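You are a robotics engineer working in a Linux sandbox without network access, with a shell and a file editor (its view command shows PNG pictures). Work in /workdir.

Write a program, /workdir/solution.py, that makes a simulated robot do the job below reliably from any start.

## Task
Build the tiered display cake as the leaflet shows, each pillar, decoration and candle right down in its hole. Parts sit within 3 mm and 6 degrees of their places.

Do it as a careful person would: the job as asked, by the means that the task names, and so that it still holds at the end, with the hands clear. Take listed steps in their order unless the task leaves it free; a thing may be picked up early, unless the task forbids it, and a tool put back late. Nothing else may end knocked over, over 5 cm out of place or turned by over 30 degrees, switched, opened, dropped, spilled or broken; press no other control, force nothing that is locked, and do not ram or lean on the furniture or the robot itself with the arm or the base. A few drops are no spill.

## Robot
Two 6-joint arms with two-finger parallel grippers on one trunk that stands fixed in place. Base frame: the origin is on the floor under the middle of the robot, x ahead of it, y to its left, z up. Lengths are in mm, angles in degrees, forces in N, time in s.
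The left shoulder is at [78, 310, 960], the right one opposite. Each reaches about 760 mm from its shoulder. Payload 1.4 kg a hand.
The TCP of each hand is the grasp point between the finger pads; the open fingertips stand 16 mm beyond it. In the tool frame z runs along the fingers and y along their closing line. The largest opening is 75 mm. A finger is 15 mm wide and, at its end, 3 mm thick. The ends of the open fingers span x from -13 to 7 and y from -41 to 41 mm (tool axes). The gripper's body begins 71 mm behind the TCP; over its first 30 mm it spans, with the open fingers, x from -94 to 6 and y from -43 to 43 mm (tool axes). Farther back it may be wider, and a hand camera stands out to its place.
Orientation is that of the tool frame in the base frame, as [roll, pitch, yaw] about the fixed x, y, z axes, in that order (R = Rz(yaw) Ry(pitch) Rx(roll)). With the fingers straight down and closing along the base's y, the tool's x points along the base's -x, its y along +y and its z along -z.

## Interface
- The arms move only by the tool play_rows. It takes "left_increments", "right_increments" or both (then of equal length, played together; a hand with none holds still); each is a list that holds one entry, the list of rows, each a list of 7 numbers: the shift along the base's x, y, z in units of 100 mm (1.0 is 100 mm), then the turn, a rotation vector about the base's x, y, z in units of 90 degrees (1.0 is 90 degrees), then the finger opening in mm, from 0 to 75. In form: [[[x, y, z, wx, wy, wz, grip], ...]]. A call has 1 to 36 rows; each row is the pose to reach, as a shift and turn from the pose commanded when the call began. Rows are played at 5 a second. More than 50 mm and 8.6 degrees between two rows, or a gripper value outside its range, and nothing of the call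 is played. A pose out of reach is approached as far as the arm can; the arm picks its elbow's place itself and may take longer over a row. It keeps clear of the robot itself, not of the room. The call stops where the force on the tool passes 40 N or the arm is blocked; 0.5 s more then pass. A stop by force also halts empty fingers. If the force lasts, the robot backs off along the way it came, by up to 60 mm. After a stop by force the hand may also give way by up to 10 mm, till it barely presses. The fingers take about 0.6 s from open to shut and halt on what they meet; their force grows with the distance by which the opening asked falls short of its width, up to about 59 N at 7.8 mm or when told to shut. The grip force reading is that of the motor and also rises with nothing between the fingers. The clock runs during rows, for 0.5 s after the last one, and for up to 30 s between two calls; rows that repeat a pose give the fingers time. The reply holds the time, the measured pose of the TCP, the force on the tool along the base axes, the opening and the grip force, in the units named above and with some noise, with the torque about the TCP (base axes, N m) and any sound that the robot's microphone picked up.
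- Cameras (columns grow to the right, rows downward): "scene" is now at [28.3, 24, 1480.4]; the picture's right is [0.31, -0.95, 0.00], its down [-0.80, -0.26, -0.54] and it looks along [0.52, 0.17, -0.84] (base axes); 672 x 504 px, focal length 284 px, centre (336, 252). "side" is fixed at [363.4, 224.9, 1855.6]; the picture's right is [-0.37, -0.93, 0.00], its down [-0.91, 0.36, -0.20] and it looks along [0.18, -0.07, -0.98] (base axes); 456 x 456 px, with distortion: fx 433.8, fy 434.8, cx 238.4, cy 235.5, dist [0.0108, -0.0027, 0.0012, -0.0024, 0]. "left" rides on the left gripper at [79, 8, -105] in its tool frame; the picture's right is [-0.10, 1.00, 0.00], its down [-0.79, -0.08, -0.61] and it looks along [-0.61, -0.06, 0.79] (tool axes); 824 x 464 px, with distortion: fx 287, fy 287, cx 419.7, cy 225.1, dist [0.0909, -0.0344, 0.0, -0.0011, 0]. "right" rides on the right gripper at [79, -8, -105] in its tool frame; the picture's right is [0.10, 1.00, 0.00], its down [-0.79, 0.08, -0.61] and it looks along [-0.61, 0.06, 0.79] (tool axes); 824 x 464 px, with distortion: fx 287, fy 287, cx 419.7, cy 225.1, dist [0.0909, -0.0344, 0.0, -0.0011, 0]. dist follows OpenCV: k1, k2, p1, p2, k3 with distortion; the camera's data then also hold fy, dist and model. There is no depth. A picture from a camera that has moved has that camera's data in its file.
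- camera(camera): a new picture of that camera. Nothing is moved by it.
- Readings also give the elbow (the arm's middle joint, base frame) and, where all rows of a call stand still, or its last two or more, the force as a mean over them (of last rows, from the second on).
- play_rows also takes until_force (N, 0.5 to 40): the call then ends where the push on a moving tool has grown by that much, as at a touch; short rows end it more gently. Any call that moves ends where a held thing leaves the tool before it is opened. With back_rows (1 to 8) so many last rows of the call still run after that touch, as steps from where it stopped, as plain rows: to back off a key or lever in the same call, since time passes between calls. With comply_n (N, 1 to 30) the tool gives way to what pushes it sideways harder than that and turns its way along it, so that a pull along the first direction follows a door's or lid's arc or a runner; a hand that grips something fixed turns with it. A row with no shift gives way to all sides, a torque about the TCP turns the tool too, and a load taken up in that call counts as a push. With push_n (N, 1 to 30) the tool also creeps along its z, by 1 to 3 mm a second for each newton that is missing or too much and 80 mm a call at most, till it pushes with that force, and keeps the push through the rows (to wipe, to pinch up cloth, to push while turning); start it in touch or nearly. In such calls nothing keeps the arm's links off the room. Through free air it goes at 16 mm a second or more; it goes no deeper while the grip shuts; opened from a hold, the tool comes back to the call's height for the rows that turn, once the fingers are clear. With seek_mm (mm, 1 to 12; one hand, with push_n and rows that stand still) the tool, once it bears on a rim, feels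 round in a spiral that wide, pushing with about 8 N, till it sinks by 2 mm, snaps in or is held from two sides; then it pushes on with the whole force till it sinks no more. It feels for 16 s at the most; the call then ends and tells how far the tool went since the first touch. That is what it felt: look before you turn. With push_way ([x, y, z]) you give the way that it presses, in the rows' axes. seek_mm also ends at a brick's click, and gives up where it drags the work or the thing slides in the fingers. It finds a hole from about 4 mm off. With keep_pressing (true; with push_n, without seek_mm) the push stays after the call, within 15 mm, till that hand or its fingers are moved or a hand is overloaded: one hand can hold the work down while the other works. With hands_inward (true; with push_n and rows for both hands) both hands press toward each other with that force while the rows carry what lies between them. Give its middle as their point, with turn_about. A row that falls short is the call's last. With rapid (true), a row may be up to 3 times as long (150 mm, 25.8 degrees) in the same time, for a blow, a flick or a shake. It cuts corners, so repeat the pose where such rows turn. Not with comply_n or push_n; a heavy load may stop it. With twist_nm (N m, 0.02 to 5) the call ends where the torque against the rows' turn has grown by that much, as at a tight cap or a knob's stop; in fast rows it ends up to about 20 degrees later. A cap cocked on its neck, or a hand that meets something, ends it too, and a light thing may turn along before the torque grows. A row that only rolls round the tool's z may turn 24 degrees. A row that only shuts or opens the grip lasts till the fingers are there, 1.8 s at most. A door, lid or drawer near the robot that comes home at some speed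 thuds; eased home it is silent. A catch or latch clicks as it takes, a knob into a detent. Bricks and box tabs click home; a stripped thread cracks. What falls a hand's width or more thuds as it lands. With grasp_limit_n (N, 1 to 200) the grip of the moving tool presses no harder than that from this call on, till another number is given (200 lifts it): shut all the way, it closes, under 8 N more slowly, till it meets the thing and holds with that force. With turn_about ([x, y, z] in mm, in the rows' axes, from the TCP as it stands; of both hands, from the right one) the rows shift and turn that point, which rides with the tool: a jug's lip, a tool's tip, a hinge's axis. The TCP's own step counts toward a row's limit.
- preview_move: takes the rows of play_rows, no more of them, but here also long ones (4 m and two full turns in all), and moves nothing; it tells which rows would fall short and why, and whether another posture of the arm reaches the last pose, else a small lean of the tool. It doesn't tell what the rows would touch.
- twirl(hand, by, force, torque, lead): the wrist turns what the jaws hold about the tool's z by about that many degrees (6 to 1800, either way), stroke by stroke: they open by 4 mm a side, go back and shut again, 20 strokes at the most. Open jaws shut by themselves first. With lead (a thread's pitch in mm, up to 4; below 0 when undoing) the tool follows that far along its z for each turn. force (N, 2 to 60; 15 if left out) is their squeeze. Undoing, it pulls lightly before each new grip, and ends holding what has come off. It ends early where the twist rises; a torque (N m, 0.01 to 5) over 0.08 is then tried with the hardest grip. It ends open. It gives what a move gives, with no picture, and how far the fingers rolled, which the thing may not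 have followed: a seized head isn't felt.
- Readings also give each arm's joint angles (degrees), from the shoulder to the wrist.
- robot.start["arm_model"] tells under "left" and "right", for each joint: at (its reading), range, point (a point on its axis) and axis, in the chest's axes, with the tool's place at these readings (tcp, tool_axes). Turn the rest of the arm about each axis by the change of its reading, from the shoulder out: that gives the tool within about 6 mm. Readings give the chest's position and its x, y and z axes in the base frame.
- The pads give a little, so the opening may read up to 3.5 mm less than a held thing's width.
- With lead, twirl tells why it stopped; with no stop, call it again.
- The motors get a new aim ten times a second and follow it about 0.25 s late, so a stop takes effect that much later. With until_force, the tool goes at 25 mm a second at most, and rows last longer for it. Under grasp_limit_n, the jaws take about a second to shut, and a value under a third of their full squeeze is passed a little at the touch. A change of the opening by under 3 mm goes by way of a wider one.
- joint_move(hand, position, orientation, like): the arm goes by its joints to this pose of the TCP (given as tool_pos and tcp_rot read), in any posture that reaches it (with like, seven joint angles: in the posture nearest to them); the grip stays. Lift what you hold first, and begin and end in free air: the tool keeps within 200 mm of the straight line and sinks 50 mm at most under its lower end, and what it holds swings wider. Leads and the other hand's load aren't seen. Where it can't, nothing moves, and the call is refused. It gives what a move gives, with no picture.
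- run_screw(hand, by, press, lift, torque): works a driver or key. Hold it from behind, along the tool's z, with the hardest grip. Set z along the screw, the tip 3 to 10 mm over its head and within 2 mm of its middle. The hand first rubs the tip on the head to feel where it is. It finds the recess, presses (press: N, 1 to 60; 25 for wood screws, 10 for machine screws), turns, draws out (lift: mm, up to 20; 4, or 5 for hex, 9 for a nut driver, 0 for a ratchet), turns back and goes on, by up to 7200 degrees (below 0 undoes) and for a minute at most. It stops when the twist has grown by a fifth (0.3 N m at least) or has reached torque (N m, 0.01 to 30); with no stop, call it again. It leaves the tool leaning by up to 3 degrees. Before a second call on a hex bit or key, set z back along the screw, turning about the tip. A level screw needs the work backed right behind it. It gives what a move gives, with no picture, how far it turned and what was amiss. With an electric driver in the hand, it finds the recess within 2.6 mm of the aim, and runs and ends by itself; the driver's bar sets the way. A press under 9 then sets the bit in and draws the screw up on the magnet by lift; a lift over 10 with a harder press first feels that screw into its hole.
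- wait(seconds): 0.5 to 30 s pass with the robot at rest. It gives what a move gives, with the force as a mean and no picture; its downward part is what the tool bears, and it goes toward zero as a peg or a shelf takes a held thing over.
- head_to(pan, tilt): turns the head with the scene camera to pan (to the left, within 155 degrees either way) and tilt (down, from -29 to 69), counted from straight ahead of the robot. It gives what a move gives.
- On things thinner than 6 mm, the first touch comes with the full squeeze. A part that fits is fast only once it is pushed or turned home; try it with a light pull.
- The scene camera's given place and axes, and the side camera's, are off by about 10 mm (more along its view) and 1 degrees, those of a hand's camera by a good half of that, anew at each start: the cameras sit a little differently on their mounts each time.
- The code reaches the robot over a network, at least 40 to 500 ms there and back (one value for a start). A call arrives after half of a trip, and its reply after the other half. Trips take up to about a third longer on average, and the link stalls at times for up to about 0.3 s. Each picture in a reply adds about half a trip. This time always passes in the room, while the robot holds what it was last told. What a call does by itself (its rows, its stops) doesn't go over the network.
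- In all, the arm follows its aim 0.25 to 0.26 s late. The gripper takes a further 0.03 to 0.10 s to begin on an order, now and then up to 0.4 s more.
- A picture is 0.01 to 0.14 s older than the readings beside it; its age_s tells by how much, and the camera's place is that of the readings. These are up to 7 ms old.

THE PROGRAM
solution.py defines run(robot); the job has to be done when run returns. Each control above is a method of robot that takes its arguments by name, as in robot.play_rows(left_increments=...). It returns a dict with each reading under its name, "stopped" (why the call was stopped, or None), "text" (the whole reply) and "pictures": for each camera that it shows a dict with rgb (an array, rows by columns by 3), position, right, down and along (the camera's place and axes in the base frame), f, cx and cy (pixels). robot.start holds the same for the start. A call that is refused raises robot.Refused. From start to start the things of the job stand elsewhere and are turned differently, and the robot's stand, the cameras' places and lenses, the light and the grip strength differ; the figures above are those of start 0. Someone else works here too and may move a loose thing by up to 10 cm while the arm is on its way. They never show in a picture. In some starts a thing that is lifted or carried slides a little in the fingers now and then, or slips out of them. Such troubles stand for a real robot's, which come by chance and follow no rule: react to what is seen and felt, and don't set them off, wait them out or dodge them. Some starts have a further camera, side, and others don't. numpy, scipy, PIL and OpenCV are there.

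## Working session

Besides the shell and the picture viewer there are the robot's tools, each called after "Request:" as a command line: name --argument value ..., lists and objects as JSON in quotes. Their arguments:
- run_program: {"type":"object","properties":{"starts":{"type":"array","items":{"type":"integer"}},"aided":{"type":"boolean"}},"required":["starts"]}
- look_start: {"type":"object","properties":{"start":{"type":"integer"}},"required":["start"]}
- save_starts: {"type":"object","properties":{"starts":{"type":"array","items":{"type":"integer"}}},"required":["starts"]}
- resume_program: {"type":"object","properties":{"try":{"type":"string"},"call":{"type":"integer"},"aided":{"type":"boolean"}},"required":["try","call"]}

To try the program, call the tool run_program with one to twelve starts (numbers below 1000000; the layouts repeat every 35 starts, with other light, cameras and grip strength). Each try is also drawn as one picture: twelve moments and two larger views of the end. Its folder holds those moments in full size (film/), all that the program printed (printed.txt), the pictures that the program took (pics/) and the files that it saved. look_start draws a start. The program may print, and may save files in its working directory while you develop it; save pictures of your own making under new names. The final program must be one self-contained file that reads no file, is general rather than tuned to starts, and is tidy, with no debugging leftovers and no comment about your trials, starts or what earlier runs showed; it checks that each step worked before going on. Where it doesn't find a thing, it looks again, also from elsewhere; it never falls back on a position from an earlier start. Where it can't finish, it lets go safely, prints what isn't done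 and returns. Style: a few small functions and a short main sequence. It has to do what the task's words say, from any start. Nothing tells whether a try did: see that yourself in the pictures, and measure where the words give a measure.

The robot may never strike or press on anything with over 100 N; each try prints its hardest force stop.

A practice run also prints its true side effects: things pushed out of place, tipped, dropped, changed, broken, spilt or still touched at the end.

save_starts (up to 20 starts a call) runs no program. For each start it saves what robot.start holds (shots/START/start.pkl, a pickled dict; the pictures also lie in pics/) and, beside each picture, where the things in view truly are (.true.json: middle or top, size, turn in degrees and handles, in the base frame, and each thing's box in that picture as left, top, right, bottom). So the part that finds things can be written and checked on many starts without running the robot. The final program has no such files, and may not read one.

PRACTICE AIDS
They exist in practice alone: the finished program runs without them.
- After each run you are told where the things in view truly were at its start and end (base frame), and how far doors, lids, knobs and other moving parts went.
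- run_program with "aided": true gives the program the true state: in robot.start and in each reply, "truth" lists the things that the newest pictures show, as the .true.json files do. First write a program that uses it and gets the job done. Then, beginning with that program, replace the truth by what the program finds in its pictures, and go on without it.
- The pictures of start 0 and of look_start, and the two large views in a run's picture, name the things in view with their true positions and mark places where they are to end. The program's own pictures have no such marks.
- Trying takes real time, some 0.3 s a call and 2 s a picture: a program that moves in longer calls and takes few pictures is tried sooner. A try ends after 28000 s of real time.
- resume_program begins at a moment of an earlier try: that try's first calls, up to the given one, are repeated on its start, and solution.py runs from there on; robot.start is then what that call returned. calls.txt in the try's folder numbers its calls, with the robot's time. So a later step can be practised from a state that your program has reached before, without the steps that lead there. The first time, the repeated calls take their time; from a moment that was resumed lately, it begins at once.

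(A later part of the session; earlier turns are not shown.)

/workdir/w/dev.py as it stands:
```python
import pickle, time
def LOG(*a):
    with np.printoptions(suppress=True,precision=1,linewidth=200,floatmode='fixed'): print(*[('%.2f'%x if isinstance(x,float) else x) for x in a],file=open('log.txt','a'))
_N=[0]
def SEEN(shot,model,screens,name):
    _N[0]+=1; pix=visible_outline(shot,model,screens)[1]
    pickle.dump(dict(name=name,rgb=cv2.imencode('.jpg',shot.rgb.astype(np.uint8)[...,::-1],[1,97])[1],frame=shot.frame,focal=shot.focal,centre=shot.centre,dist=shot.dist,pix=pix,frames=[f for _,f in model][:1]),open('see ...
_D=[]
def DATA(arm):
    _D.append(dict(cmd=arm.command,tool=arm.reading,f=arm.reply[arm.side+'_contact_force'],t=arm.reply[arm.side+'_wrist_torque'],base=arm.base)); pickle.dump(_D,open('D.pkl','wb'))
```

```bash
cd /workdir && ls -la src w && wc -l src/*.py && cat w/build.sh && cat src/a_geometry.py src/b_shapes.py
```

```text
src:
total 76
drwxr-xr-x 2 agent agent  4096 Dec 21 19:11 .
drwxr-xr-x 8 agent agent  4096 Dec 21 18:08 ..
-rw-r--r-- 1 agent agent  2197 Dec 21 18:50 a_geometry.py
-rw-r--r-- 1 agent agent  6313 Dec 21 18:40 b_shapes.py
-rw-r--r-- 1 agent agent 10846 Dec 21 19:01 c_vision.py
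-rw-r--r-- 1 agent agent  3088 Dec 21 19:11 d_hand.py
-rw-r--r-- 1 agent agent  6583 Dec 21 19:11 d_things.py
-rw-r--r-- 1 agent agent  2200 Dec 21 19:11 e_kinematics.py
-rw-r--r-- 1 agent agent  1255 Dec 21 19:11 e_room.py
-rw-r--r-- 1 agent agent  6676 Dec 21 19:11 f_arm.py
-rw-r--r-- 1 agent agent  9009 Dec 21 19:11 g_world.py
-rw-r--r-- 1 agent agent  3980 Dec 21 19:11 h_plan.py

w:
total 17788
drwxr-xr-x 2 agent agent    4096 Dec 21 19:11 .
drwxr-xr-x 8 agent agent    4096 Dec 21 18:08 ..
-rw-r--r-- 1 agent agent 1171583 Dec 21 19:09 a.png
-rw-r--r-- 1 agent agent    1116 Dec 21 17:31 aik.py
-rw-r--r-- 1 agent agent 2735813 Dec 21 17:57 b.png
-rw-r--r-- 1 agent agent    1612 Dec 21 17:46 base.py
-rwxr-xr-x 1 agent agent     277 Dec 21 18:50 build.sh
-rw-r--r-- 1 agent agent 4160589 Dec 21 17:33 c.png
-rw-r--r-- 1 agent agent     535 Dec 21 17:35 crop.py
-rw-r--r-- 1 agent agent     774 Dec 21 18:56 dev.py
-rw-r--r-- 1 agent agent    1572 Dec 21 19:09 edge.pkl
-rw-r--r-- 1 agent agent    1174 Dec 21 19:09 edge.py
-rw-r--r-- 1 agent agent   13971 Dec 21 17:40 err.pkl
-rw-r--r-- 1 agent agent   11786 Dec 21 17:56 eyes.pkl
-rw-r--r-- 1 agent agent    1300 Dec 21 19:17 f1.txt
-rw-r--r-- 1 agent agent    1300 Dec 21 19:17 f2.txt
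-rw-r--r-- 1 agent agent    2520 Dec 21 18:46 feas.py
-rw-r--r-- 1 agent agent    1209 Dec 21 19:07 feas2.py
-rw-r--r-- 1 agent agent    1774 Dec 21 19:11 feas3.py
-rw-r--r-- 1 agent agent     691 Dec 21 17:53 fing.pkl
-rw-r--r-- 1 agent agent    3483 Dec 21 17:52 fingers.py
-rw-r--r-- 1 agent agent    1070 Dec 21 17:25 geo.py
-rw-r--r-- 1 agent agent     910 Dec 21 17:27 kin.py
-rw-r--r-- 1 agent agent     523 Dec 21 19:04 kp.py
-rw-r--r-- 1 agent agent   28702 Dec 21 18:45 lay.pkl
-rw-r--r-- 1 agent agent    1226 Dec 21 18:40 lay.py
-rw-r--r-- 1 agent agent    5944 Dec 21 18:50 lib.py
-rw-r--r-- 1 agent agent     473 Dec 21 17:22 m.py
-rw-r--r-- 1 agent agent     689 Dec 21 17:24 mont.py
-rw-r--r-- 1 agent agent    4336 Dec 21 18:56 old_turn.py
-rw-r--r-- 1 agent agent    1328 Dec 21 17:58 rackposes.pkl
-rw-r--r-- 1 agent agent    1328 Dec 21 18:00 rackposes2.pkl
-rw-r--r-- 1 agent agent    1210 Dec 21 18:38 reach.py
-rw-r--r-- 1 agent agent    3029 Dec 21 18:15 scene.pkl
-rw-r--r-- 1 agent agent    4234 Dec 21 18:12 scene.py
-rw-r--r-- 1 agent agent     612 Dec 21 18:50 show.py
-rw-r--r-- 1 agent agent 3381148 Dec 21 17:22 side0.png
-rw-r--r-- 1 agent agent 3396105 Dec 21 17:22 side1.png
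-rw-r--r-- 1 agent agent 3138589 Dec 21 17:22 side2.png
-rw-r--r-- 1 agent agent    2753 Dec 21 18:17 study.py
-rw-r--r-- 1 agent agent     401 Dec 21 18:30 t.py
-rw-r--r-- 1 agent agent    1441 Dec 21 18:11 tierposes.pkl
-rw-r--r-- 1 agent agent     738 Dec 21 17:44 tile.py
-rw-r--r-- 1 agent agent    1471 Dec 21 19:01 x_turn.py
   88 src/a_geometry.py
  152 src/b_shapes.py
  211 src/c_vision.py
   62 src/d_hand.py
  126 src/d_things.py
   41 src/e_kinematics.py
   26 src/e_room.py
  141 src/f_arm.py
  193 src/g_world.py
   87 src/h_plan.py
 1127 total
#!/bin/bash
# build.sh [extra file]: solution = sources + dev helpers + extra
cd /workdir; cat src/[a-y]_*.py w/dev.py ${1:-src/z_main.py} > solution.py; python3 -m pyflakes solution.py 2>/dev/null | head; python3 -c "import ast;ast.parse(open('/workdir/solution.py').read())"
from dataclasses import dataclass, field
from itertools import product

import cv2
import numpy as np
from scipy.spatial import ConvexHull
from scipy.spatial.transform import Rotation

# ---------------------------------------------------------------- geometry
# Poses are 4 x 4 matrices; lengths are in mm and angles in degrees.

UP = np.array([0.0, 0.0, 1.0])


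def pose(place=(0, 0, 0), turn=(0, 0, 0)):
    """The pose with this origin and this rotation vector."""
    result = np.eye(4)
    result[:3, :3] = Rotation.from_rotvec(turn, degrees=True).as_matrix()
    result[:3, 3] = place
    return result


def upright(place, yaw=0.0):
    return pose(place, (0, 0, yaw))


def tool_pose(place, heading, lean):
    """The fingers close level and lean from straight down toward the heading."""
    return upright(place, heading) @ pose(turn=(0, 180 - lean, 0))


def inverse(frame):
    return np.linalg.inv(frame)


def apply(frame, points):
    return np.asarray(points, float) @ frame[:3, :3].T + frame[:3, 3]


def origin(frame):
    return frame[:3, 3].copy()


def shifted(frame, by):
    return pose(by) @ frame


def nudged(frame, step):
    """The frame shifted by step[:3] and turned about its origin by step[3:]."""
    result = pose(turn=step[3:]) @ frame
    result[:3, 3] = frame[:3, 3] + step[:3]
    return result


def step_between(start, end):
    turn = Rotation.from_matrix(end[:3, :3] @ start[:3, :3].T).as_rotvec(degrees=True)
    return np.r_[origin(end) - origin(start), turn]


def unit(vectors):
    vectors = np.asarray(vectors, float)
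    return vectors / np.maximum(np.linalg.norm(vectors, axis=-1, keepdims=True), 1e-9)


def length(vector):
    return float(np.linalg.norm(vector))


def bearing(vector):
    return float(np.degrees(np.arctan2(vector[1], vector[0])))


def yaw_of(frame):
    return bearing(frame[:3, 0])


def angle_between(a, b):
    return float(np.degrees(np.arccos(np.clip(unit(a) @ unit(b), -1, 1))))


def wrapped(angle, period=360):
    return (angle + period / 2) % period - period / 2


def circle(count):
    angles = np.linspace(0, 2 * np.pi, count, endpoint=False)
    return np.c_[np.cos(angles), np.sin(angles), np.zeros(count)]


# ---------------------------------------------------------------- shapes
# A shape gives its outline as seen from an eye: rows of point, tangent, outward
# direction and colour. A colour is a mix of red, green and blue that is high inside.

DARK = (-0.4, -0.5, -0.2)
LIGHT = (0.3, 0.4, 0.3)
GOLD = (0.15, 0.85, -1.0)
RED = (1.0, -2.0, 0.6)
TEAL = (-1.0, 0.6, 0.4)
PURPLE = (0.0, -1.0, 1.0)
PINK = (0.9, -1.6, 0.7)
WOOD = (1.2, 0.0, -1.4)


def outline_rows(points, tangents, outward, colour):
    return np.hstack(np.broadcast_arrays(points, tangents, outward, np.asarray(colour, float)))


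class Ring:
    """A level circle drawn on a surface, such as the mouth of a hole."""

    def __init__(self, centre, radius, colour, outward=None, spacing=1.2):
        radial = circle(int(np.clip(2 * np.pi * radius / spacing, 20, 120)))
        self.rows = outline_rows(np.add(centre, radius * radial), np.cross(UP, radial),
                                 radial if outward is None else outward, colour)

    def outline(self, eye):
        return self.rows


class Edges:
    """Straight edges, each given as (from, to, outward)."""

    def __init__(self, edges, colour, spacing=4.0):
        rows = []
        for start, end, outward in edges:
            along = np.subtract(end, start)
            count = max(1, int(length(along) / spacing))
            points = start + np.outer((np.arange(count) + 0.5) / count, along)
            rows.append(outline_rows(points, unit(along), outward, colour))
        self.rows = np.vstack(rows)

    def outline(self, eye):
        return self.rows


class Slab:
    """A polygon, given anticlockwise, that is drawn out between two heights."""

    def __init__(self, corners, low, high, colour, spacing):
        corners = np.c_[corners, np.zeros(len(corners))]
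        ahead = np.roll(corners, -1, 0)
        self.rows = Edges([(a, b, np.cross(unit(b - a), UP)) for a, b in zip(corners, ahead)], colour, spacing).rows
        self.low, self.high = low, high

    def outline(self, eye):
        rows = self.rows.copy()
        facing = ((eye - rows[:, :3]) * rows[:, 6:9]).sum(1) > 0
        rows[:, 2] = np.where(facing == (2 * eye[2] > self.low + self.high), self.low, self.high)
        return rows


class Lathe:
    """A solid of revolution, given from the bottom up as (height, radius)."""

    def __init__(self, profile, colour, spacing=1.5):
        self.z, self.r = np.array(profile, float).T
        self.colour = colour
        self.middle = UP * (self.z[0] + self.z[-1]) / 2
        self.bound = np.hypot(self.z - self.middle[2], self.r).max()
        rise, spread = np.diff(self.z), np.diff(self.r)
        normals = unit(np.c_[rise, -spread])
        flank = []
        for i in np.flatnonzero(rise > 0.2):
            count = max(1, round(np.hypot(rise[i], spread[i]) / spacing))
            for share in (np.arange(count) + 0.5) / count:
                flank.append((self.z[i] + share * rise[i], self.r[i] + share * spread[i], *normals[i]))
        self.flank = np.array(flank)
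        corners = unit(np.vstack([(0, -1), normals]) + np.vstack([normals, (0, 1)]))
        rims = []
        for z, r, (out, up) in zip(self.z, self.r, corners):
            radial = circle(int(np.clip(2 * np.pi * r / spacing, 8, 120)))
            rims.append(outline_rows(r * radial + z * UP, np.cross(UP, radial), out * radial + up * UP, colour or DARK))
        self.rims = np.vstack(rims)

    def outline(self, eye):
        if self.colour is None:
            return np.zeros((0, 12))
        z, r, out, up = self.flank.T
        cosine = (r * out - (eye[2] - z) * up) / (out * max(np.hypot(*eye[:2]), 1e-6))
        rows = [self.rims]
        for side in (-1, 1):
            angle = np.arctan2(eye[1], eye[0]) + side * np.arccos(np.clip(cosine, -1, 1))
            radial = np.c_[np.cos(angle), np.sin(angle), 0 * angle]
            normal = radial * out[:, None] + np.outer(up, UP)
            rows.append(outline_rows(radial * r[:, None] + np.outer(z, UP), np.cross(normal, np.cross(UP, radial)),
                                     normal, self.colour)[abs(cosine) < 1])
        rows = np.vstack(rows)
        return rows[~self.hides(eye, eye + 3 * (rows[:, :3] + 0.2 * rows[:, 6:9] - eye))]

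    def hides(self, eye, points):
        """Whether the solid lies between the eye and each point."""
        keep = np.diff(self.z) > 1e-3
        z0, z1, r0, r1 = self.z[:-1][keep], self.z[1:][keep], self.r[:-1][keep], self.r[1:][keep]
        way = points - eye
        climb = np.where(abs(way[:, 2:]) < 1e-6, 1e-6, way[:, 2:])
        ends = (z0 - eye[2]) / climb, (z1 - eye[2]) / climb
        first, last = np.maximum(np.minimum(*ends), 0), np.minimum(np.maximum(*ends), 1)
        slope = (r1 - r0) / (z1 - z0)
        radius, growth = r0 + slope * (eye[2] - z0), slope * climb
        a = (way[:, :2] ** 2).sum(1, keepdims=True) - growth ** 2
        b = (way[:, :2] @ eye[:2])[:, None] - radius * growth
        c = eye[:2] @ eye[:2] - radius ** 2
        nearest = np.clip(-b / np.where(a > 1e-9, a, 1e-9), first, last)
        gap = np.min([(a * t + 2 * b) * t + c for t in (first, nearest, last)], axis=0)
        return ((gap < 0) & (first < last)).any(1)


class Block:
    """A convex solid that hides what is behind it."""

    def __init__(self, corners):
        corners = np.array(corners, float)
        self.planes = ConvexHull(corners).equations
        self.middle = corners.mean(0)
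        self.bound = np.linalg.norm(corners - self.middle, axis=1).max()

    def outline(self, eye):
        return np.zeros((0, 12))

    def hides(self, eye, points):
        height = self.planes[:, :3] @ eye + self.planes[:, 3]
        climb = (points - eye) @ self.planes[:, :3].T
        crossing = -height / np.where(abs(climb) < 1e-9, 1e-9, climb)
        enter = np.where(climb < 0, crossing, 0).max(1)
        leave = np.where(climb >= 0, crossing, 1).min(1)
        return np.maximum(enter, 0) < np.minimum(leave, 1)


def box_corners(xs, ys, zs):
    return np.array([(x, y, z) for x in xs for y in ys for z in zs], float)


def placed(shapes, frame=np.eye(4)):
    """A model is a list of (shape, pose)."""
    return [(shape, frame) for shape in shapes]


def moved(model, frame):
    return [(shape, frame @ local) for shape, local in model]
```

```bash
cd /workdir && cat src/c_vision.py src/d_hand.py
```

```text
# ---------------------------------------------------------------- vision

def camera_pose(picture):
    """Where a picture's own data put its camera."""
    left, _, right = np.linalg.svd(np.array([picture[axis] for axis in ('right', 'down', 'along')]).T)
    frame = pose(picture['position'])
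    frame[:3, :3] = left @ right
    return frame


class Shot:
    """A picture and the pose of its camera."""

    def __init__(self, picture, frame, balance=1.0):
        self.rgb = picture['rgb'].astype(np.float32) * np.float32(balance)
        self.smooth = cv2.GaussianBlur(self.rgb, (0, 0), 0.7)
        self.frame = frame
        self.focal = np.array([picture['f'], picture.get('fy', picture['f'])])
        self.centre = np.array([picture['cx'], picture['cy']])
        self.dist = np.array(picture.get('dist', np.zeros(5)), float)
        self.size = np.array(self.rgb.shape[1::-1])

    @property
    def eye(self):
        return origin(self.frame)

    def project(self, points):
        local = (np.atleast_2d(points) - self.eye) @ self.frame[:3, :3]
        x, y = (local[:, :2] / np.maximum(local[:, 2:], 1e-3)).T
        k1, k2, p1, p2, _ = self.dist
        square = np.minimum(x * x + y * y, 3.2)
        scale = 1 + k1 * square + k2 * square ** 2
        bent = np.c_[x * scale + 2 * p1 * x * y + p2 * (square + 2 * x * x),
                     y * scale + p1 * (square + 2 * y * y) + 2 * p2 * x * y]
        return bent * self.focal + self.centre

    def rays(self, pixels):
        plain = (np.array(pixels, float).reshape(-1, 1, 2) - self.centre) / self.focal
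        plain = cv2.undistortPoints(plain, np.eye(3), self.dist).reshape(-1, 2)
        return unit(np.c_[plain, np.ones(len(plain))] @ self.frame[:3, :3].T)

    def on_level(self, pixels, height):
        rays = self.rays(pixels)
        return self.eye + rays * ((height - self.eye[2]) / np.minimum(rays[:, 2:], -1e-3))

    def shows(self, pixels, margin=3):
        return ((pixels > margin) & (pixels < self.size - 1 - margin)).all(-1)

    def colours(self, pixels):
        flat = np.ascontiguousarray(pixels, np.float32).reshape(len(pixels), -1, 2)
        found = cv2.remap(self.smooth, flat, None, cv2.INTER_LINEAR, borderMode=cv2.BORDER_REPLICATE)
        return found.reshape(*pixels.shape[:-1], 3)


def hidden(shot, points, model, owners=-1):
    """Which points lie behind a solid of the model, other than their own."""
    result, rays = np.zeros(len(points), bool), unit(points - shot.eye)
    for index, (shape, frame) in enumerate(model):
        if hasattr(shape, 'hides'):
            middle = apply(frame, shape.middle) - shot.eye
            near = (middle @ middle - (rays @ middle) ** 2 < shape.bound ** 2) & ~result & (owners != index)
            if near.any():
                back = inverse(frame)
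                result[near] = shape.hides(apply(back, shot.eye), apply(back, points[near]))
    return result


def visible_outline(shot, model, screens=()):
    """Points on the model's visible outline, with their pixels, outward normals and colours."""
    rows, owners = [], []
    for index, (shape, frame) in enumerate(model):
        local = shape.outline(apply(inverse(frame), shot.eye))
        rows.append(np.c_[apply(frame, local[:, :3]), local[:, 3:6] @ frame[:3, :3].T,
                          local[:, 6:9] @ frame[:3, :3].T, local[:, 9:]])
        owners += [index] * len(local)
    rows, owners = np.vstack(rows), np.array(owners, int)
    inside = shot.shows(shot.project(rows[:, :3]), 5)
    rows, owners = rows[inside], owners[inside]
    probes = rows[:, :3] + 1.5 * unit(shot.eye - rows[:, :3])
    rows = rows[~hidden(shot, probes, [*model, *screens], owners)]
    points = rows[:, :3]
    pixels = shot.project(points)
    tangents = unit(shot.project(points + 0.1 * rows[:, 3:6]) - pixels)
    normals = np.c_[tangents[:, 1], -tangents[:, 0]]
    normals *= np.sign(((shot.project(points + 0.1 * rows[:, 6:9]) - pixels) * normals).sum(1, keepdims=True))
    return points, pixels, normals, rows[:, 9:]


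def edge_profiles(shot, pixels, normals, colours, offsets):
    """How sharply each point's colour falls off, at these offsets along its normal."""
    spots = pixels[:, None] + offsets[None, :, None] * normals[:, None]
    fall = shot.colours(spots - normals[:, None]) - shot.colours(spots + normals[:, None])
    return np.einsum('nkc,nc->nk', fall, colours)


def find_edges(shot, pixels, normals, colours, reach):
    """The offset and strength of the best edge near each outline point."""
    offsets = np.arange(-reach, reach + 0.1, 0.5)
    fall = edge_profiles(shot, pixels, normals, colours, offsets)
    peaks = (fall[:, 1:-1] >= fall[:, :-2]) & (fall[:, 1:-1] > fall[:, 2:])
    score = peaks * fall[:, 1:-1] * np.exp(-0.7 * (offsets[1:-1] / reach) ** 2)
    best, row = score.argmax(1) + 1, np.arange(len(fall))
    before, at, after = fall[row, best - 1], fall[row, best], fall[row, best + 1]
    finer = np.clip(0.5 * (before - after) / np.minimum(before - 2 * at + after, -1e-6), -1, 1)
    return offsets[best] + 0.5 * finer, np.where(score.max(1) > 0, at, 0)


def best_shift(shot, pixels, normals, colours, reach):
    """The shift in the picture that lays most of an outline on edges of its colour."""
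    pick = np.linspace(0, len(pixels) - 1, min(len(pixels), 260)).astype(int)
    pixels, normals, colours = pixels[pick], normals[pick], colours[pick]
    centre = np.zeros(2)
    for span, stride in ((reach, 3.0), (3, 1.0)):
        line = np.arange(-span, span + 0.1, stride)
        shifts = centre + np.stack(np.meshgrid(line, line), -1).reshape(-1, 2)
        spots, across = pixels[:, None] + shifts[None], normals[:, None] * (stride + 0.5)
        fall = np.einsum('nkc,nc->nk', shot.colours(spots - across) - shot.colours(spots + across), colours)
        centre = shifts[np.clip(fall, -8, 30).sum(0).argmax()]
    return centre


def pixel_jacobian(shot, points, pixels, frame):
    """How the pixels move with each of the six parts of a nudge of the frame."""
    motions = [np.broadcast_to(axis, points.shape) for axis in np.eye(3)]
    motions += [np.radians(np.cross(axis, points - origin(frame))) for axis in np.eye(3)]
    return np.stack([(shot.project(points + 0.01 * motion) - pixels) / 0.01 for motion in motions], -1)


def spread(place, tilt, yaw):
    """The covariance of a guessed pose."""
    return np.diag(np.r_[np.broadcast_to(place, 3), tilt, tilt, yaw].astype(float) ** 2)


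class Fit:
    """A model's pose, its covariance, and the share of its visible outline that lies on edges."""

    def __init__(self, frame, doubt, share=0.0, count=0):
        self.frame, self.doubt, self.share, self.count = frame, doubt, share, count


def slide_onto(shot, model, frame, doubt, screens, reach):
    """The pose near this one that a shift of the whole outline in the picture suggests."""
    points, pixels, normals, colours = visible_outline(shot, moved(model, frame), screens)
    if len(points) < 12:
        return frame
    mean = pixel_jacobian(shot, points, pixels, frame).mean(0)
    gain = doubt @ mean.T @ np.linalg.inv(mean @ doubt @ mean.T + np.eye(2))
    return nudged(frame, gain @ best_shift(shot, pixels, normals, colours, reach))


def edge_rows(shot, model, frame, screens, reach):
    """For each outline point: how it moves with the frame, and its edge's offset and strength."""
    points, pixels, normals, colours = visible_outline(shot, moved(model, frame), screens)
    if len(points) < 6:
        return np.zeros((0, 8))
    jacobian = np.einsum('nik,ni->nk', pixel_jacobian(shot, points, pixels, frame), normals)
    return np.column_stack([jacobian, *find_edges(shot, pixels, normals, colours, reach)])


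def fit(shots, model, guess, doubt, screens=(), search=0, reaches=(10, 7, 5, 3.5, 2.5, 2.5)):
    """Moves a model from its guessed pose till its outline lies on the pictures' edges."""
    frame, prior = guess, np.linalg.inv(doubt)
    if search:
        frame = slide_onto(shots[0], model, frame, doubt, screens, search)
    for reach in reaches:
        rows = np.vstack([edge_rows(shot, model, frame, screens, reach) for shot in shots])
        if len(rows) < 12:
            return Fit(guess, doubt)
        jacobian, offsets, strength = rows[:, :6], rows[:, 6], rows[:, 7]
        trust = np.clip((strength - 3) / 12, 0, 1)
        step, pull = np.zeros(6), prior @ step_between(frame, guess)
        for scale in (reach / 2, reach / 3, reach / 4, reach / 4):
            weights = trust / (1 + ((offsets - jacobian @ step) / scale) ** 2) ** 2 / (2 + 2 * scale ** 2)
            information = prior + jacobian.T @ (jacobian * weights[:, None])
            step = np.linalg.solve(information, pull + jacobian.T @ (weights * offsets))
        frame = nudged(frame, step)
    share = np.mean((strength > 6) & (abs(offsets - jacobian @ step) < 1.3))
    return Fit(frame, np.linalg.inv(information), float(share), len(rows))


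def fit_turn(shot, model, frame, doubt, screens, span):
    """Fits a nearly round model anew, from the turn at which most of its outline lies on edges."""
    def score(turned):
        _, pixels, normals, colours = visible_outline(shot, moved(model, turned), screens)
        return find_edges(shot, pixels, normals, colours, 2)[1].clip(0, 25).mean() if len(pixels) else 0
    best = max((frame @ upright((0, 0, 0), turn) for turn in np.arange(-span, span + 1, 2.5)), key=score)
    return fit([shot], model, best, doubt, screens, reaches=(5, 3.5, 2.5, 2.5))


def best_in_tile(shot, model, frame, side, stride):
    """The score and pose of the best level shift of a model within a square round a pose."""
    points, _, normals, colours = visible_outline(shot, moved(model, frame))
    if len(points) < 30:
        return 0.0, frame
    pick = np.linspace(0, len(points) - 1, min(len(points), 120)).astype(int)
    line = np.arange(-side / 2, side / 2, stride)
    shifts = box_corners(line, line, [0])
    spots = shot.project((points[pick, None] + shifts).reshape(-1, 3)).reshape(len(pick), -1, 2)
    across = normals[pick, None] * max(1.2, 0.6 * stride * shot.focal[0] / length(origin(frame) - shot.eye))
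    fall = np.einsum('nkc,nc->nk', shot.colours(spots - across) - shot.colours(spots + across), colours[pick])
    scores = (np.clip(fall, -8, 24) * shot.shows(spots)).mean(0)
    return scores.max(), shifted(frame, shifts[scores.argmax()])


def search(shot, model, frames, doubt, screens=(), side=160, stride=5):
    """The best fit of a model in the squares round these poses."""
    tiles = sorted((best_in_tile(shot, model, frame, side, stride) for frame in frames), key=lambda tile: -tile[0])
    fits = [fit([shot], model, frame, doubt, screens, reaches=(5, 4, 3, 2.5, 2)) for _, frame in tiles[:5]]
    return max(fits, key=lambda found: found.share * min(1, found.count / 60))


# ---------------------------------------------------------------- the hand
# In the tool frame; y counts outward from a finger's pad.

FINGER_BACK = [(6.1, 0, 15.8), (6.3, 2.6, 16), (6.4, 7.5, -11.3), (6.5, 23.5, -49.4)]
FINGER_PAD = [(6.1, 0, 15.8), (-4.7, 0, 16.2), (-16.6, 0, 2.1), (-44.6, 0, -37.8)]
FINGER_SOLIDS = [
    [(7, -0.4, 16.8), (7, 3.4, 16.8), (-5.3, -0.4, 16.8), (-5.3, 3.4, 16.8),
     (7, -0.4, -11.3), (7, 8.3, -11.3), (-27, -0.4, -11.3), (-27, 8.3, -11.3)],
    [(7, -0.4, -11.3), (7, 8.3, -11.3), (-27, -0.4, -11.3), (-27, 8.3, -11.3),
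     (7, -0.4, -54), (7, 26.5, -54), (-59, -0.4, -54), (-59, 26.5, -54)],
    [(x, y, z) for x, z in ((7, -54), (-59, -54), (7, -71), (-94, -71)) for y in (-0.4, 26.5)]]
PALM = box_corners((-94, 9), (-50, 50), (-60, -105))
TIP = np.array([6.3, 0.0, 16.0])        # the lowest point of leaning fingers


def on_finger(points, side, gap):
    return (np.array(points, float) + (0, gap / 2, 0)) * (1, side, 1)


def finger_edges(gap):
    edges = []
    for side in (-1, 1):
        back, pad = on_finger(FINGER_BACK, side, gap), on_finger(FINGER_PAD, side, gap)
        edges += [(back[0], back[1], (1, 0, 1))]
        edges += [(a, b, (0, side, 0)) for a, b in zip(back[1:], back[2:])]
        edges += [(a, b, (0, -side, 0)) for a, b in zip(pad, pad[1:])]
    return placed([Edges(edges, DARK, 1.0)])


def hand_solids(gap):
    return placed([Block(on_finger(solid, side, gap)) for solid in FINGER_SOLIDS for side in (-1, 1)] + [Block(PALM)])


def box_points(spans, spacing):
    """Points on the faces of a box."""
    points = box_corners(*(np.linspace(*span, 2 + int((span[1] - span[0]) / spacing)) for span in spans))
    return points[((points == points.min(0)) | (points == points.max(0))).any(1)]


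def hand_points(gap, side):
    """Points on the fingers, the gripper's body and its camera."""
    finger = []
    for z in (16, 13, 10, 6, 2, -3, -8, -14, -20, -27, -35, -44, -53, -62):
        far = np.interp(z, (-71, -53, -37.8, 2.1, 16), (-94, -57, -44.6, -16.6, -4.7))
        thick = np.interp(z, (-53, -11.3, 16), (25, 7.5, 2.6))
        finger += [(x, y, z) for x in np.linspace(6.4, far, 5) for y in (0, thick)] + [(6.4, thick / 2, z)]
    y = 8 if side == 'left' else -8
    return np.vstack([on_finger(finger, 1, gap), on_finger(finger, -1, gap),
                      box_points(((-97, 9), (-46, 46), (-101, -61)), 20),
                      box_points(((-77, -11), (-33, 33), (-200, -101)), 30),
                      box_points(((64, 98), (y - 17, y + 17), (-127, -91)), 14),
                      np.linspace((0, y, -135), (70, y, -115), 7)])


def camera_on_tool(picture, stated, gap):
    """The hand camera's true pose on the tool, from where it sees the open fingers."""
    shot, model = Shot(picture, stated), finger_edges(gap)
    fits = [fit([shot], model, pose(depth * stated[:3, 2]), spread(7, 0.5, 0.5), search=40,
                reaches=(14, 10, 7, 5, 3, 2, 2)) for depth in (0, -8, 8)]
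    best = max(fits, key=lambda found: found.share)
    return inverse(best.frame) @ stated, best.share
```

```bash
cd /workdir && cat src/d_things.py src/e_kinematics.py src/e_room.py
```

```text
# ---------------------------------------------------------------- the things
# A thing's origin is where it rests on its parent; a tier's or rack's is in the middle of its top.

TABLE_TOP = 740.0


@dataclass(eq=False)
class Kind:
    name: str
    model: list                     # what is seen of it
    solids: list                    # rounded prisms: half depth, half width, radius, bottom, top
    stand: float = 0.0              # height of its origin when it stands on the table
    peg: float = 0.0                # how far it sinks into its place
    grip: float = 0.0               # height at which it is held
    width: float = 0.0              # its width there
    pinch: tuple = (-1, 0, 7)       # where that point lies in the tool frame
    period: float = 0.0             # the turn after which it looks the same; 0 if it is round
    places: dict = field(default_factory=dict)      # where other kinds go in it


def round_about(radius, height=0.0, start=0.0):
    return [apply(upright(height * UP, start + turn), (radius, 0, 0)) for turn in (0, 90, 180, 270)]


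def holes(places, radius):
    return [Ring(place, radius, DARK) for place in places]


def discs(*rows):
    return [(0, 0, *row) for row in rows]


def heart_shape():
    t = np.linspace(2 * np.pi, 0, 56, endpoint=False)
    across = 22 * np.sin(t) ** 3
    high = 31.6 + 1.375 * (13 * np.cos(t) - 5 * np.cos(2 * t) - 2 * np.cos(3 * t) - np.cos(4 * t))
    return [(Slab(np.c_[across, high], -3, 3, GOLD, 1.5), pose(turn=np.ones(3) * 120 / np.sqrt(3)))]


def rack(name, height, places):
    corners = [(55, -125), (55, 125), (-55, 125), (-55, -125)]
    shapes = [Slab(corners, -height, 0, WOOD, 4), Block(box_corners((-55, 55), (-125, 125), (-height, 0)))]
    return Kind(name, placed(shapes), [(55, 125, 0, -height, 0)], stand=height, period=360, places=places)


BELL = Kind('bell', placed([Lathe([(-24, 1), (-20, 3), (0, 3), (0, 16.6), (2, 16.6), (8, 12.3), (24, 10.6), (29.2, 8.7),
                                   (32, 2.5), (34, 2.5), (37, 3.8), (41.5, 1.5)], GOLD)]),
            discs((3, -24, 0), (16.6, 0, 5), (12.3, 5, 30), (4, 30, 42)), peg=24, grip=18, width=22.5)
PILLAR = Kind('pillar', placed([Lathe([(-32, 2.2), (-26, 5), (0, 5), (0, 11.5), (3.8, 11.5), (8, 8.4), (47.5, 8.4),
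                                       (55, 11.5), (60, 11.5)], LIGHT), Ring((0, 0, 60), 6.8, DARK)]),
              discs((5, -32, 0), (11.5, 0, 6), (8.4, 6, 51), (11.5, 51, 60)), peg=32, grip=36, width=16.8)
ROSE = Kind('rose', placed([Lathe([(0, 8), (5, 14), (12, 16), (18, 11), (23, 3)], RED)]),
            discs((3, -24, 0), (15, 0, 18), (9, 18, 23)), peg=24, grip=12, width=30, pinch=(1, 0, 10))
CANDLE = Kind('candle', placed([Lathe([(0, 4), (63, 4), (66, 1.5)], PURPLE)]),
              discs((4, 0, 68)), peg=10, grip=52, width=8)
HOLDER = Kind('candle holder', placed([Lathe([(0, 7.4), (11, 9), (14, 9)], TEAL)]),
              discs((3, -16, 0), (9, 0, 14)), peg=16, grip=12, width=17, pinch=(2.5, 0, 11),
              places={CANDLE: [(0, 0, 4)]})
HEART = Kind('heart', heart_shape() + placed([Lathe([(0, 7.4), (2.5, 7.4)], GOLD)]),
             discs((3, -20, 0), (7.4, 0, 22)) + [(0, 19, 3, 22, 48)], peg=20, grip=37, width=44, period=180)
SMALL_TIER = Kind('small tier', placed([Lathe([(-34.4, 28), (-2.4, 28), (0, 25.6)], LIGHT, 2.5),
                                        Ring((0, 0, -34.4), 28, PINK, UP, 2.5),
                                        Lathe([(-42.8, 28.2), (-34.4, 28.2)], PINK, 2.5), *holes([(0, 0, 0)], 3.8)]),
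                  discs((28, -45, 0)), stand=45, peg=30, grip=-13, width=56, places={HEART: [(0, 0, 0)]})
PINK_TIER = Kind('pink tier', placed([Lathe([(-53, 58), (-2.4, 58), (0, 55.6)], PINK, 3),
                                      Lathe([(0, 6.5), (28, 6.5), (30, 5)], (-0.3, 1, 0.3)),
                                      Lathe([(-60, 67.5), (-58, 67.5)], LIGHT, 6), *holes(round_about(43), 3.6)]),
                 discs((53, -73.4, -61), (68, -61, -56), (58, -56, 0), (6.5, 0, 30)), stand=73.4, peg=12.4, grip=18,
                 width=13, period=90, places={HOLDER: round_about(43), SMALL_TIER: [(0, 0, 45)]})
LARGE_TIER = Kind('large tier', placed([Lathe([(-49.2, 97), (-2.3, 97), (0, 94.7)], LIGHT, 5),
                                        Ring((0, 0, -49.2), 97.3, PINK, UP, 5),
                                        Lathe([(-63.8, 97.3), (-49.2, 97.3)], PINK, 5),
                                        Ring((0, 0, -70.8), 118, LIGHT, None, 8),
                                        *holes([(0, 0, 0), *round_about(76)], 4), *holes(round_about(46.7, 0, 45), 6.1)]),
                  discs((118, -82, -70), (98, -70, 0)), stand=82, period=90,
                  places={BELL: [(0, 0, 0)], PILLAR: round_about(46.7, 0, 45), ROSE: round_about(76),
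                          PINK_TIER: [(0, 0, 121)]})
HIGH_RACK = rack('high rack', 42, {PILLAR: [(28, y, 0) for y in (-50, 0, 50, 100)],
                                   ROSE: [(-28, y, 0) for y in (-50, 0, 50, 100)], BELL: [(-28, -100, 0)]})
LOW_RACK = rack('low rack', 26, {CANDLE: [(28, y, -20) for y in (50, 0, -50, -100)],
                                 HOLDER: [(-28, y, 0) for y in (50, 0, -50, -100)], HEART: [(0, 100, 0)]})


class Thing:
    """A thing stands on the table, or rides on its parent: another thing or a hand."""

    def __init__(self, kind, frame=np.eye(4), parent=None):
        self.kind, self.parent, self.children = kind, None, []
        self.put(frame, parent)

    @property
    def frame(self):
        return self.parent.frame @ self.local if self.parent else self.local

    @property
    def root(self):
        return self.parent.root if self.parent else self

    @property
    def sunk(self):
        """How far it has to be lifted to come free."""
        return max(self.kind.peg, -self.local[2, 3]) if self.parent else 0.0

    def put(self, frame, parent):
        if self.parent:
            self.parent.children.remove(self)
        if parent:
            parent.children.append(self)
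        self.parent, self.local = parent, inverse(parent.frame) @ frame if parent else frame

    def family(self):
        return [self] + [member for child in self.children for member in child.family()]


def model_of(things, seen_from=np.eye(4)):
    return [entry for thing in things for entry in moved(thing.kind.model, inverse(seen_from) @ thing.frame)]


def full_rack(kind):
    result = Thing(kind)
    for part, places in kind.places.items():
        for place in places:
            Thing(part, pose(place), result)
    return result


# ---------------------------------------------------------------- kinematics
# Joints: swing, shoulder, elbow, wrist pitch, wrist yaw, roll.

UPPER_ARM, FOREARM, WRIST_LINK, SHOULDER_OFFSET = 264.0, 252.3, 74.0, 20.0
WRIST_IN_TOOL = np.array([-44.0, 0.0, -166.4])


def arm_joints(base, tool):
    """The joint angles for a tool pose, and how far the arm is from its limits there."""
    wrist, x, z = apply(tool, WRIST_IN_TOOL) - base, tool[:3, 0], tool[:3, 2]
    swing = np.arctan2(wrist[1], wrist[0])
    ahead = np.array([np.cos(swing), np.sin(swing), 0])
    across = np.cross(UP, ahead)
    pitch = np.arctan2(z @ ahead, z[2]) % (2 * np.pi)
    out = wrist @ ahead - SHOULDER_OFFSET - WRIST_LINK * np.sin(pitch)
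    high = wrist[2] - WRIST_LINK * np.cos(pitch)
    span = np.hypot(out, high)
    elbow = np.arccos(np.clip((span ** 2 - UPPER_ARM ** 2 - FOREARM ** 2) / (2 * UPPER_ARM * FOREARM), -1, 1))
    shoulder = np.arctan2(out, high) - np.arctan2(FOREARM * np.sin(elbow), UPPER_ARM + FOREARM * np.cos(elbow))
    unrolled = np.cross(across, ahead * np.sin(pitch) + UP * np.cos(pitch))
    joints = np.degrees([swing, shoulder, elbow, pitch - shoulder - elbow, np.arcsin(np.clip(z @ across, -1, 1)),
                         np.arctan2(np.cross(unrolled, x) @ z, unrolled @ x)])
    return joints, min(UPPER_ARM + FOREARM - span, *(3 * ((88, 88, 118) - abs(joints[3:] - (13.8, 0, 0)))))


def arm_tool(base, joints):
    """The tool pose for these joint angles."""
    frame = upright(base, joints[0]) @ pose((SHOULDER_OFFSET, 0, 0))
    for angle, link in zip(joints[1:4], (UPPER_ARM, FOREARM, WRIST_LINK)):
        frame = frame @ pose(turn=(0, angle, 0)) @ pose((0, 0, link))
    return frame @ pose(turn=(-joints[4], 0, 0)) @ pose(turn=(0, 0, joints[5])) @ pose(-WRIST_IN_TOOL)


def link_points(base, joints):
    """Points along the middle of the forearm and the wrist."""
    pitch = np.radians(np.cumsum(joints[1:4]))
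    links = np.c_[np.sin(pitch), np.zeros(3), np.cos(pitch)] * [[UPPER_ARM], [FOREARM], [WRIST_LINK]]
    elbow, end, wrist = apply(upright(base, joints[0]), links.cumsum(0) + (SHOULDER_OFFSET, 0, 0))
    return np.vstack([np.linspace(elbow, end, 6), wrist])


# ---------------------------------------------------------------- room to move

def solids_of(things):
    return [(inverse(thing.frame), thing.kind.solids) for thing in things]


def clouds(frames, points):
    return np.array([apply(frame, points) for frame in frames])


def clearance(cloud, solids, most=30.0, floor=TABLE_TOP):
    """For each set of points, its least distance from the table and the solids."""
    least, square = np.minimum(cloud[..., 2].min(1) - floor, most), (cloud ** 2).sum(-1)
    for back, prisms in solids:
        bound = max(length((depth + radius, width + radius, max(-low, high))) for depth, width, radius, low, high in prisms)
        middle = origin(inverse(back))
        which, near = np.nonzero(square - 2 * cloud @ middle + middle @ middle < (bound + most) ** 2)
        x, y, z = apply(back, cloud[which, near]).T
        for depth, width, radius, low, high in prisms:
            x_out, y_out = abs(x) - depth, abs(y) - width
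            out = np.hypot(x_out.clip(0), y_out.clip(0)) + np.maximum(x_out, y_out).clip(max=0) - radius
            over = np.maximum(low - z, z - high)
            np.minimum.at(least, which, np.hypot(out.clip(0), over.clip(0)) + np.maximum(out, over).clip(max=0))
    return least
```

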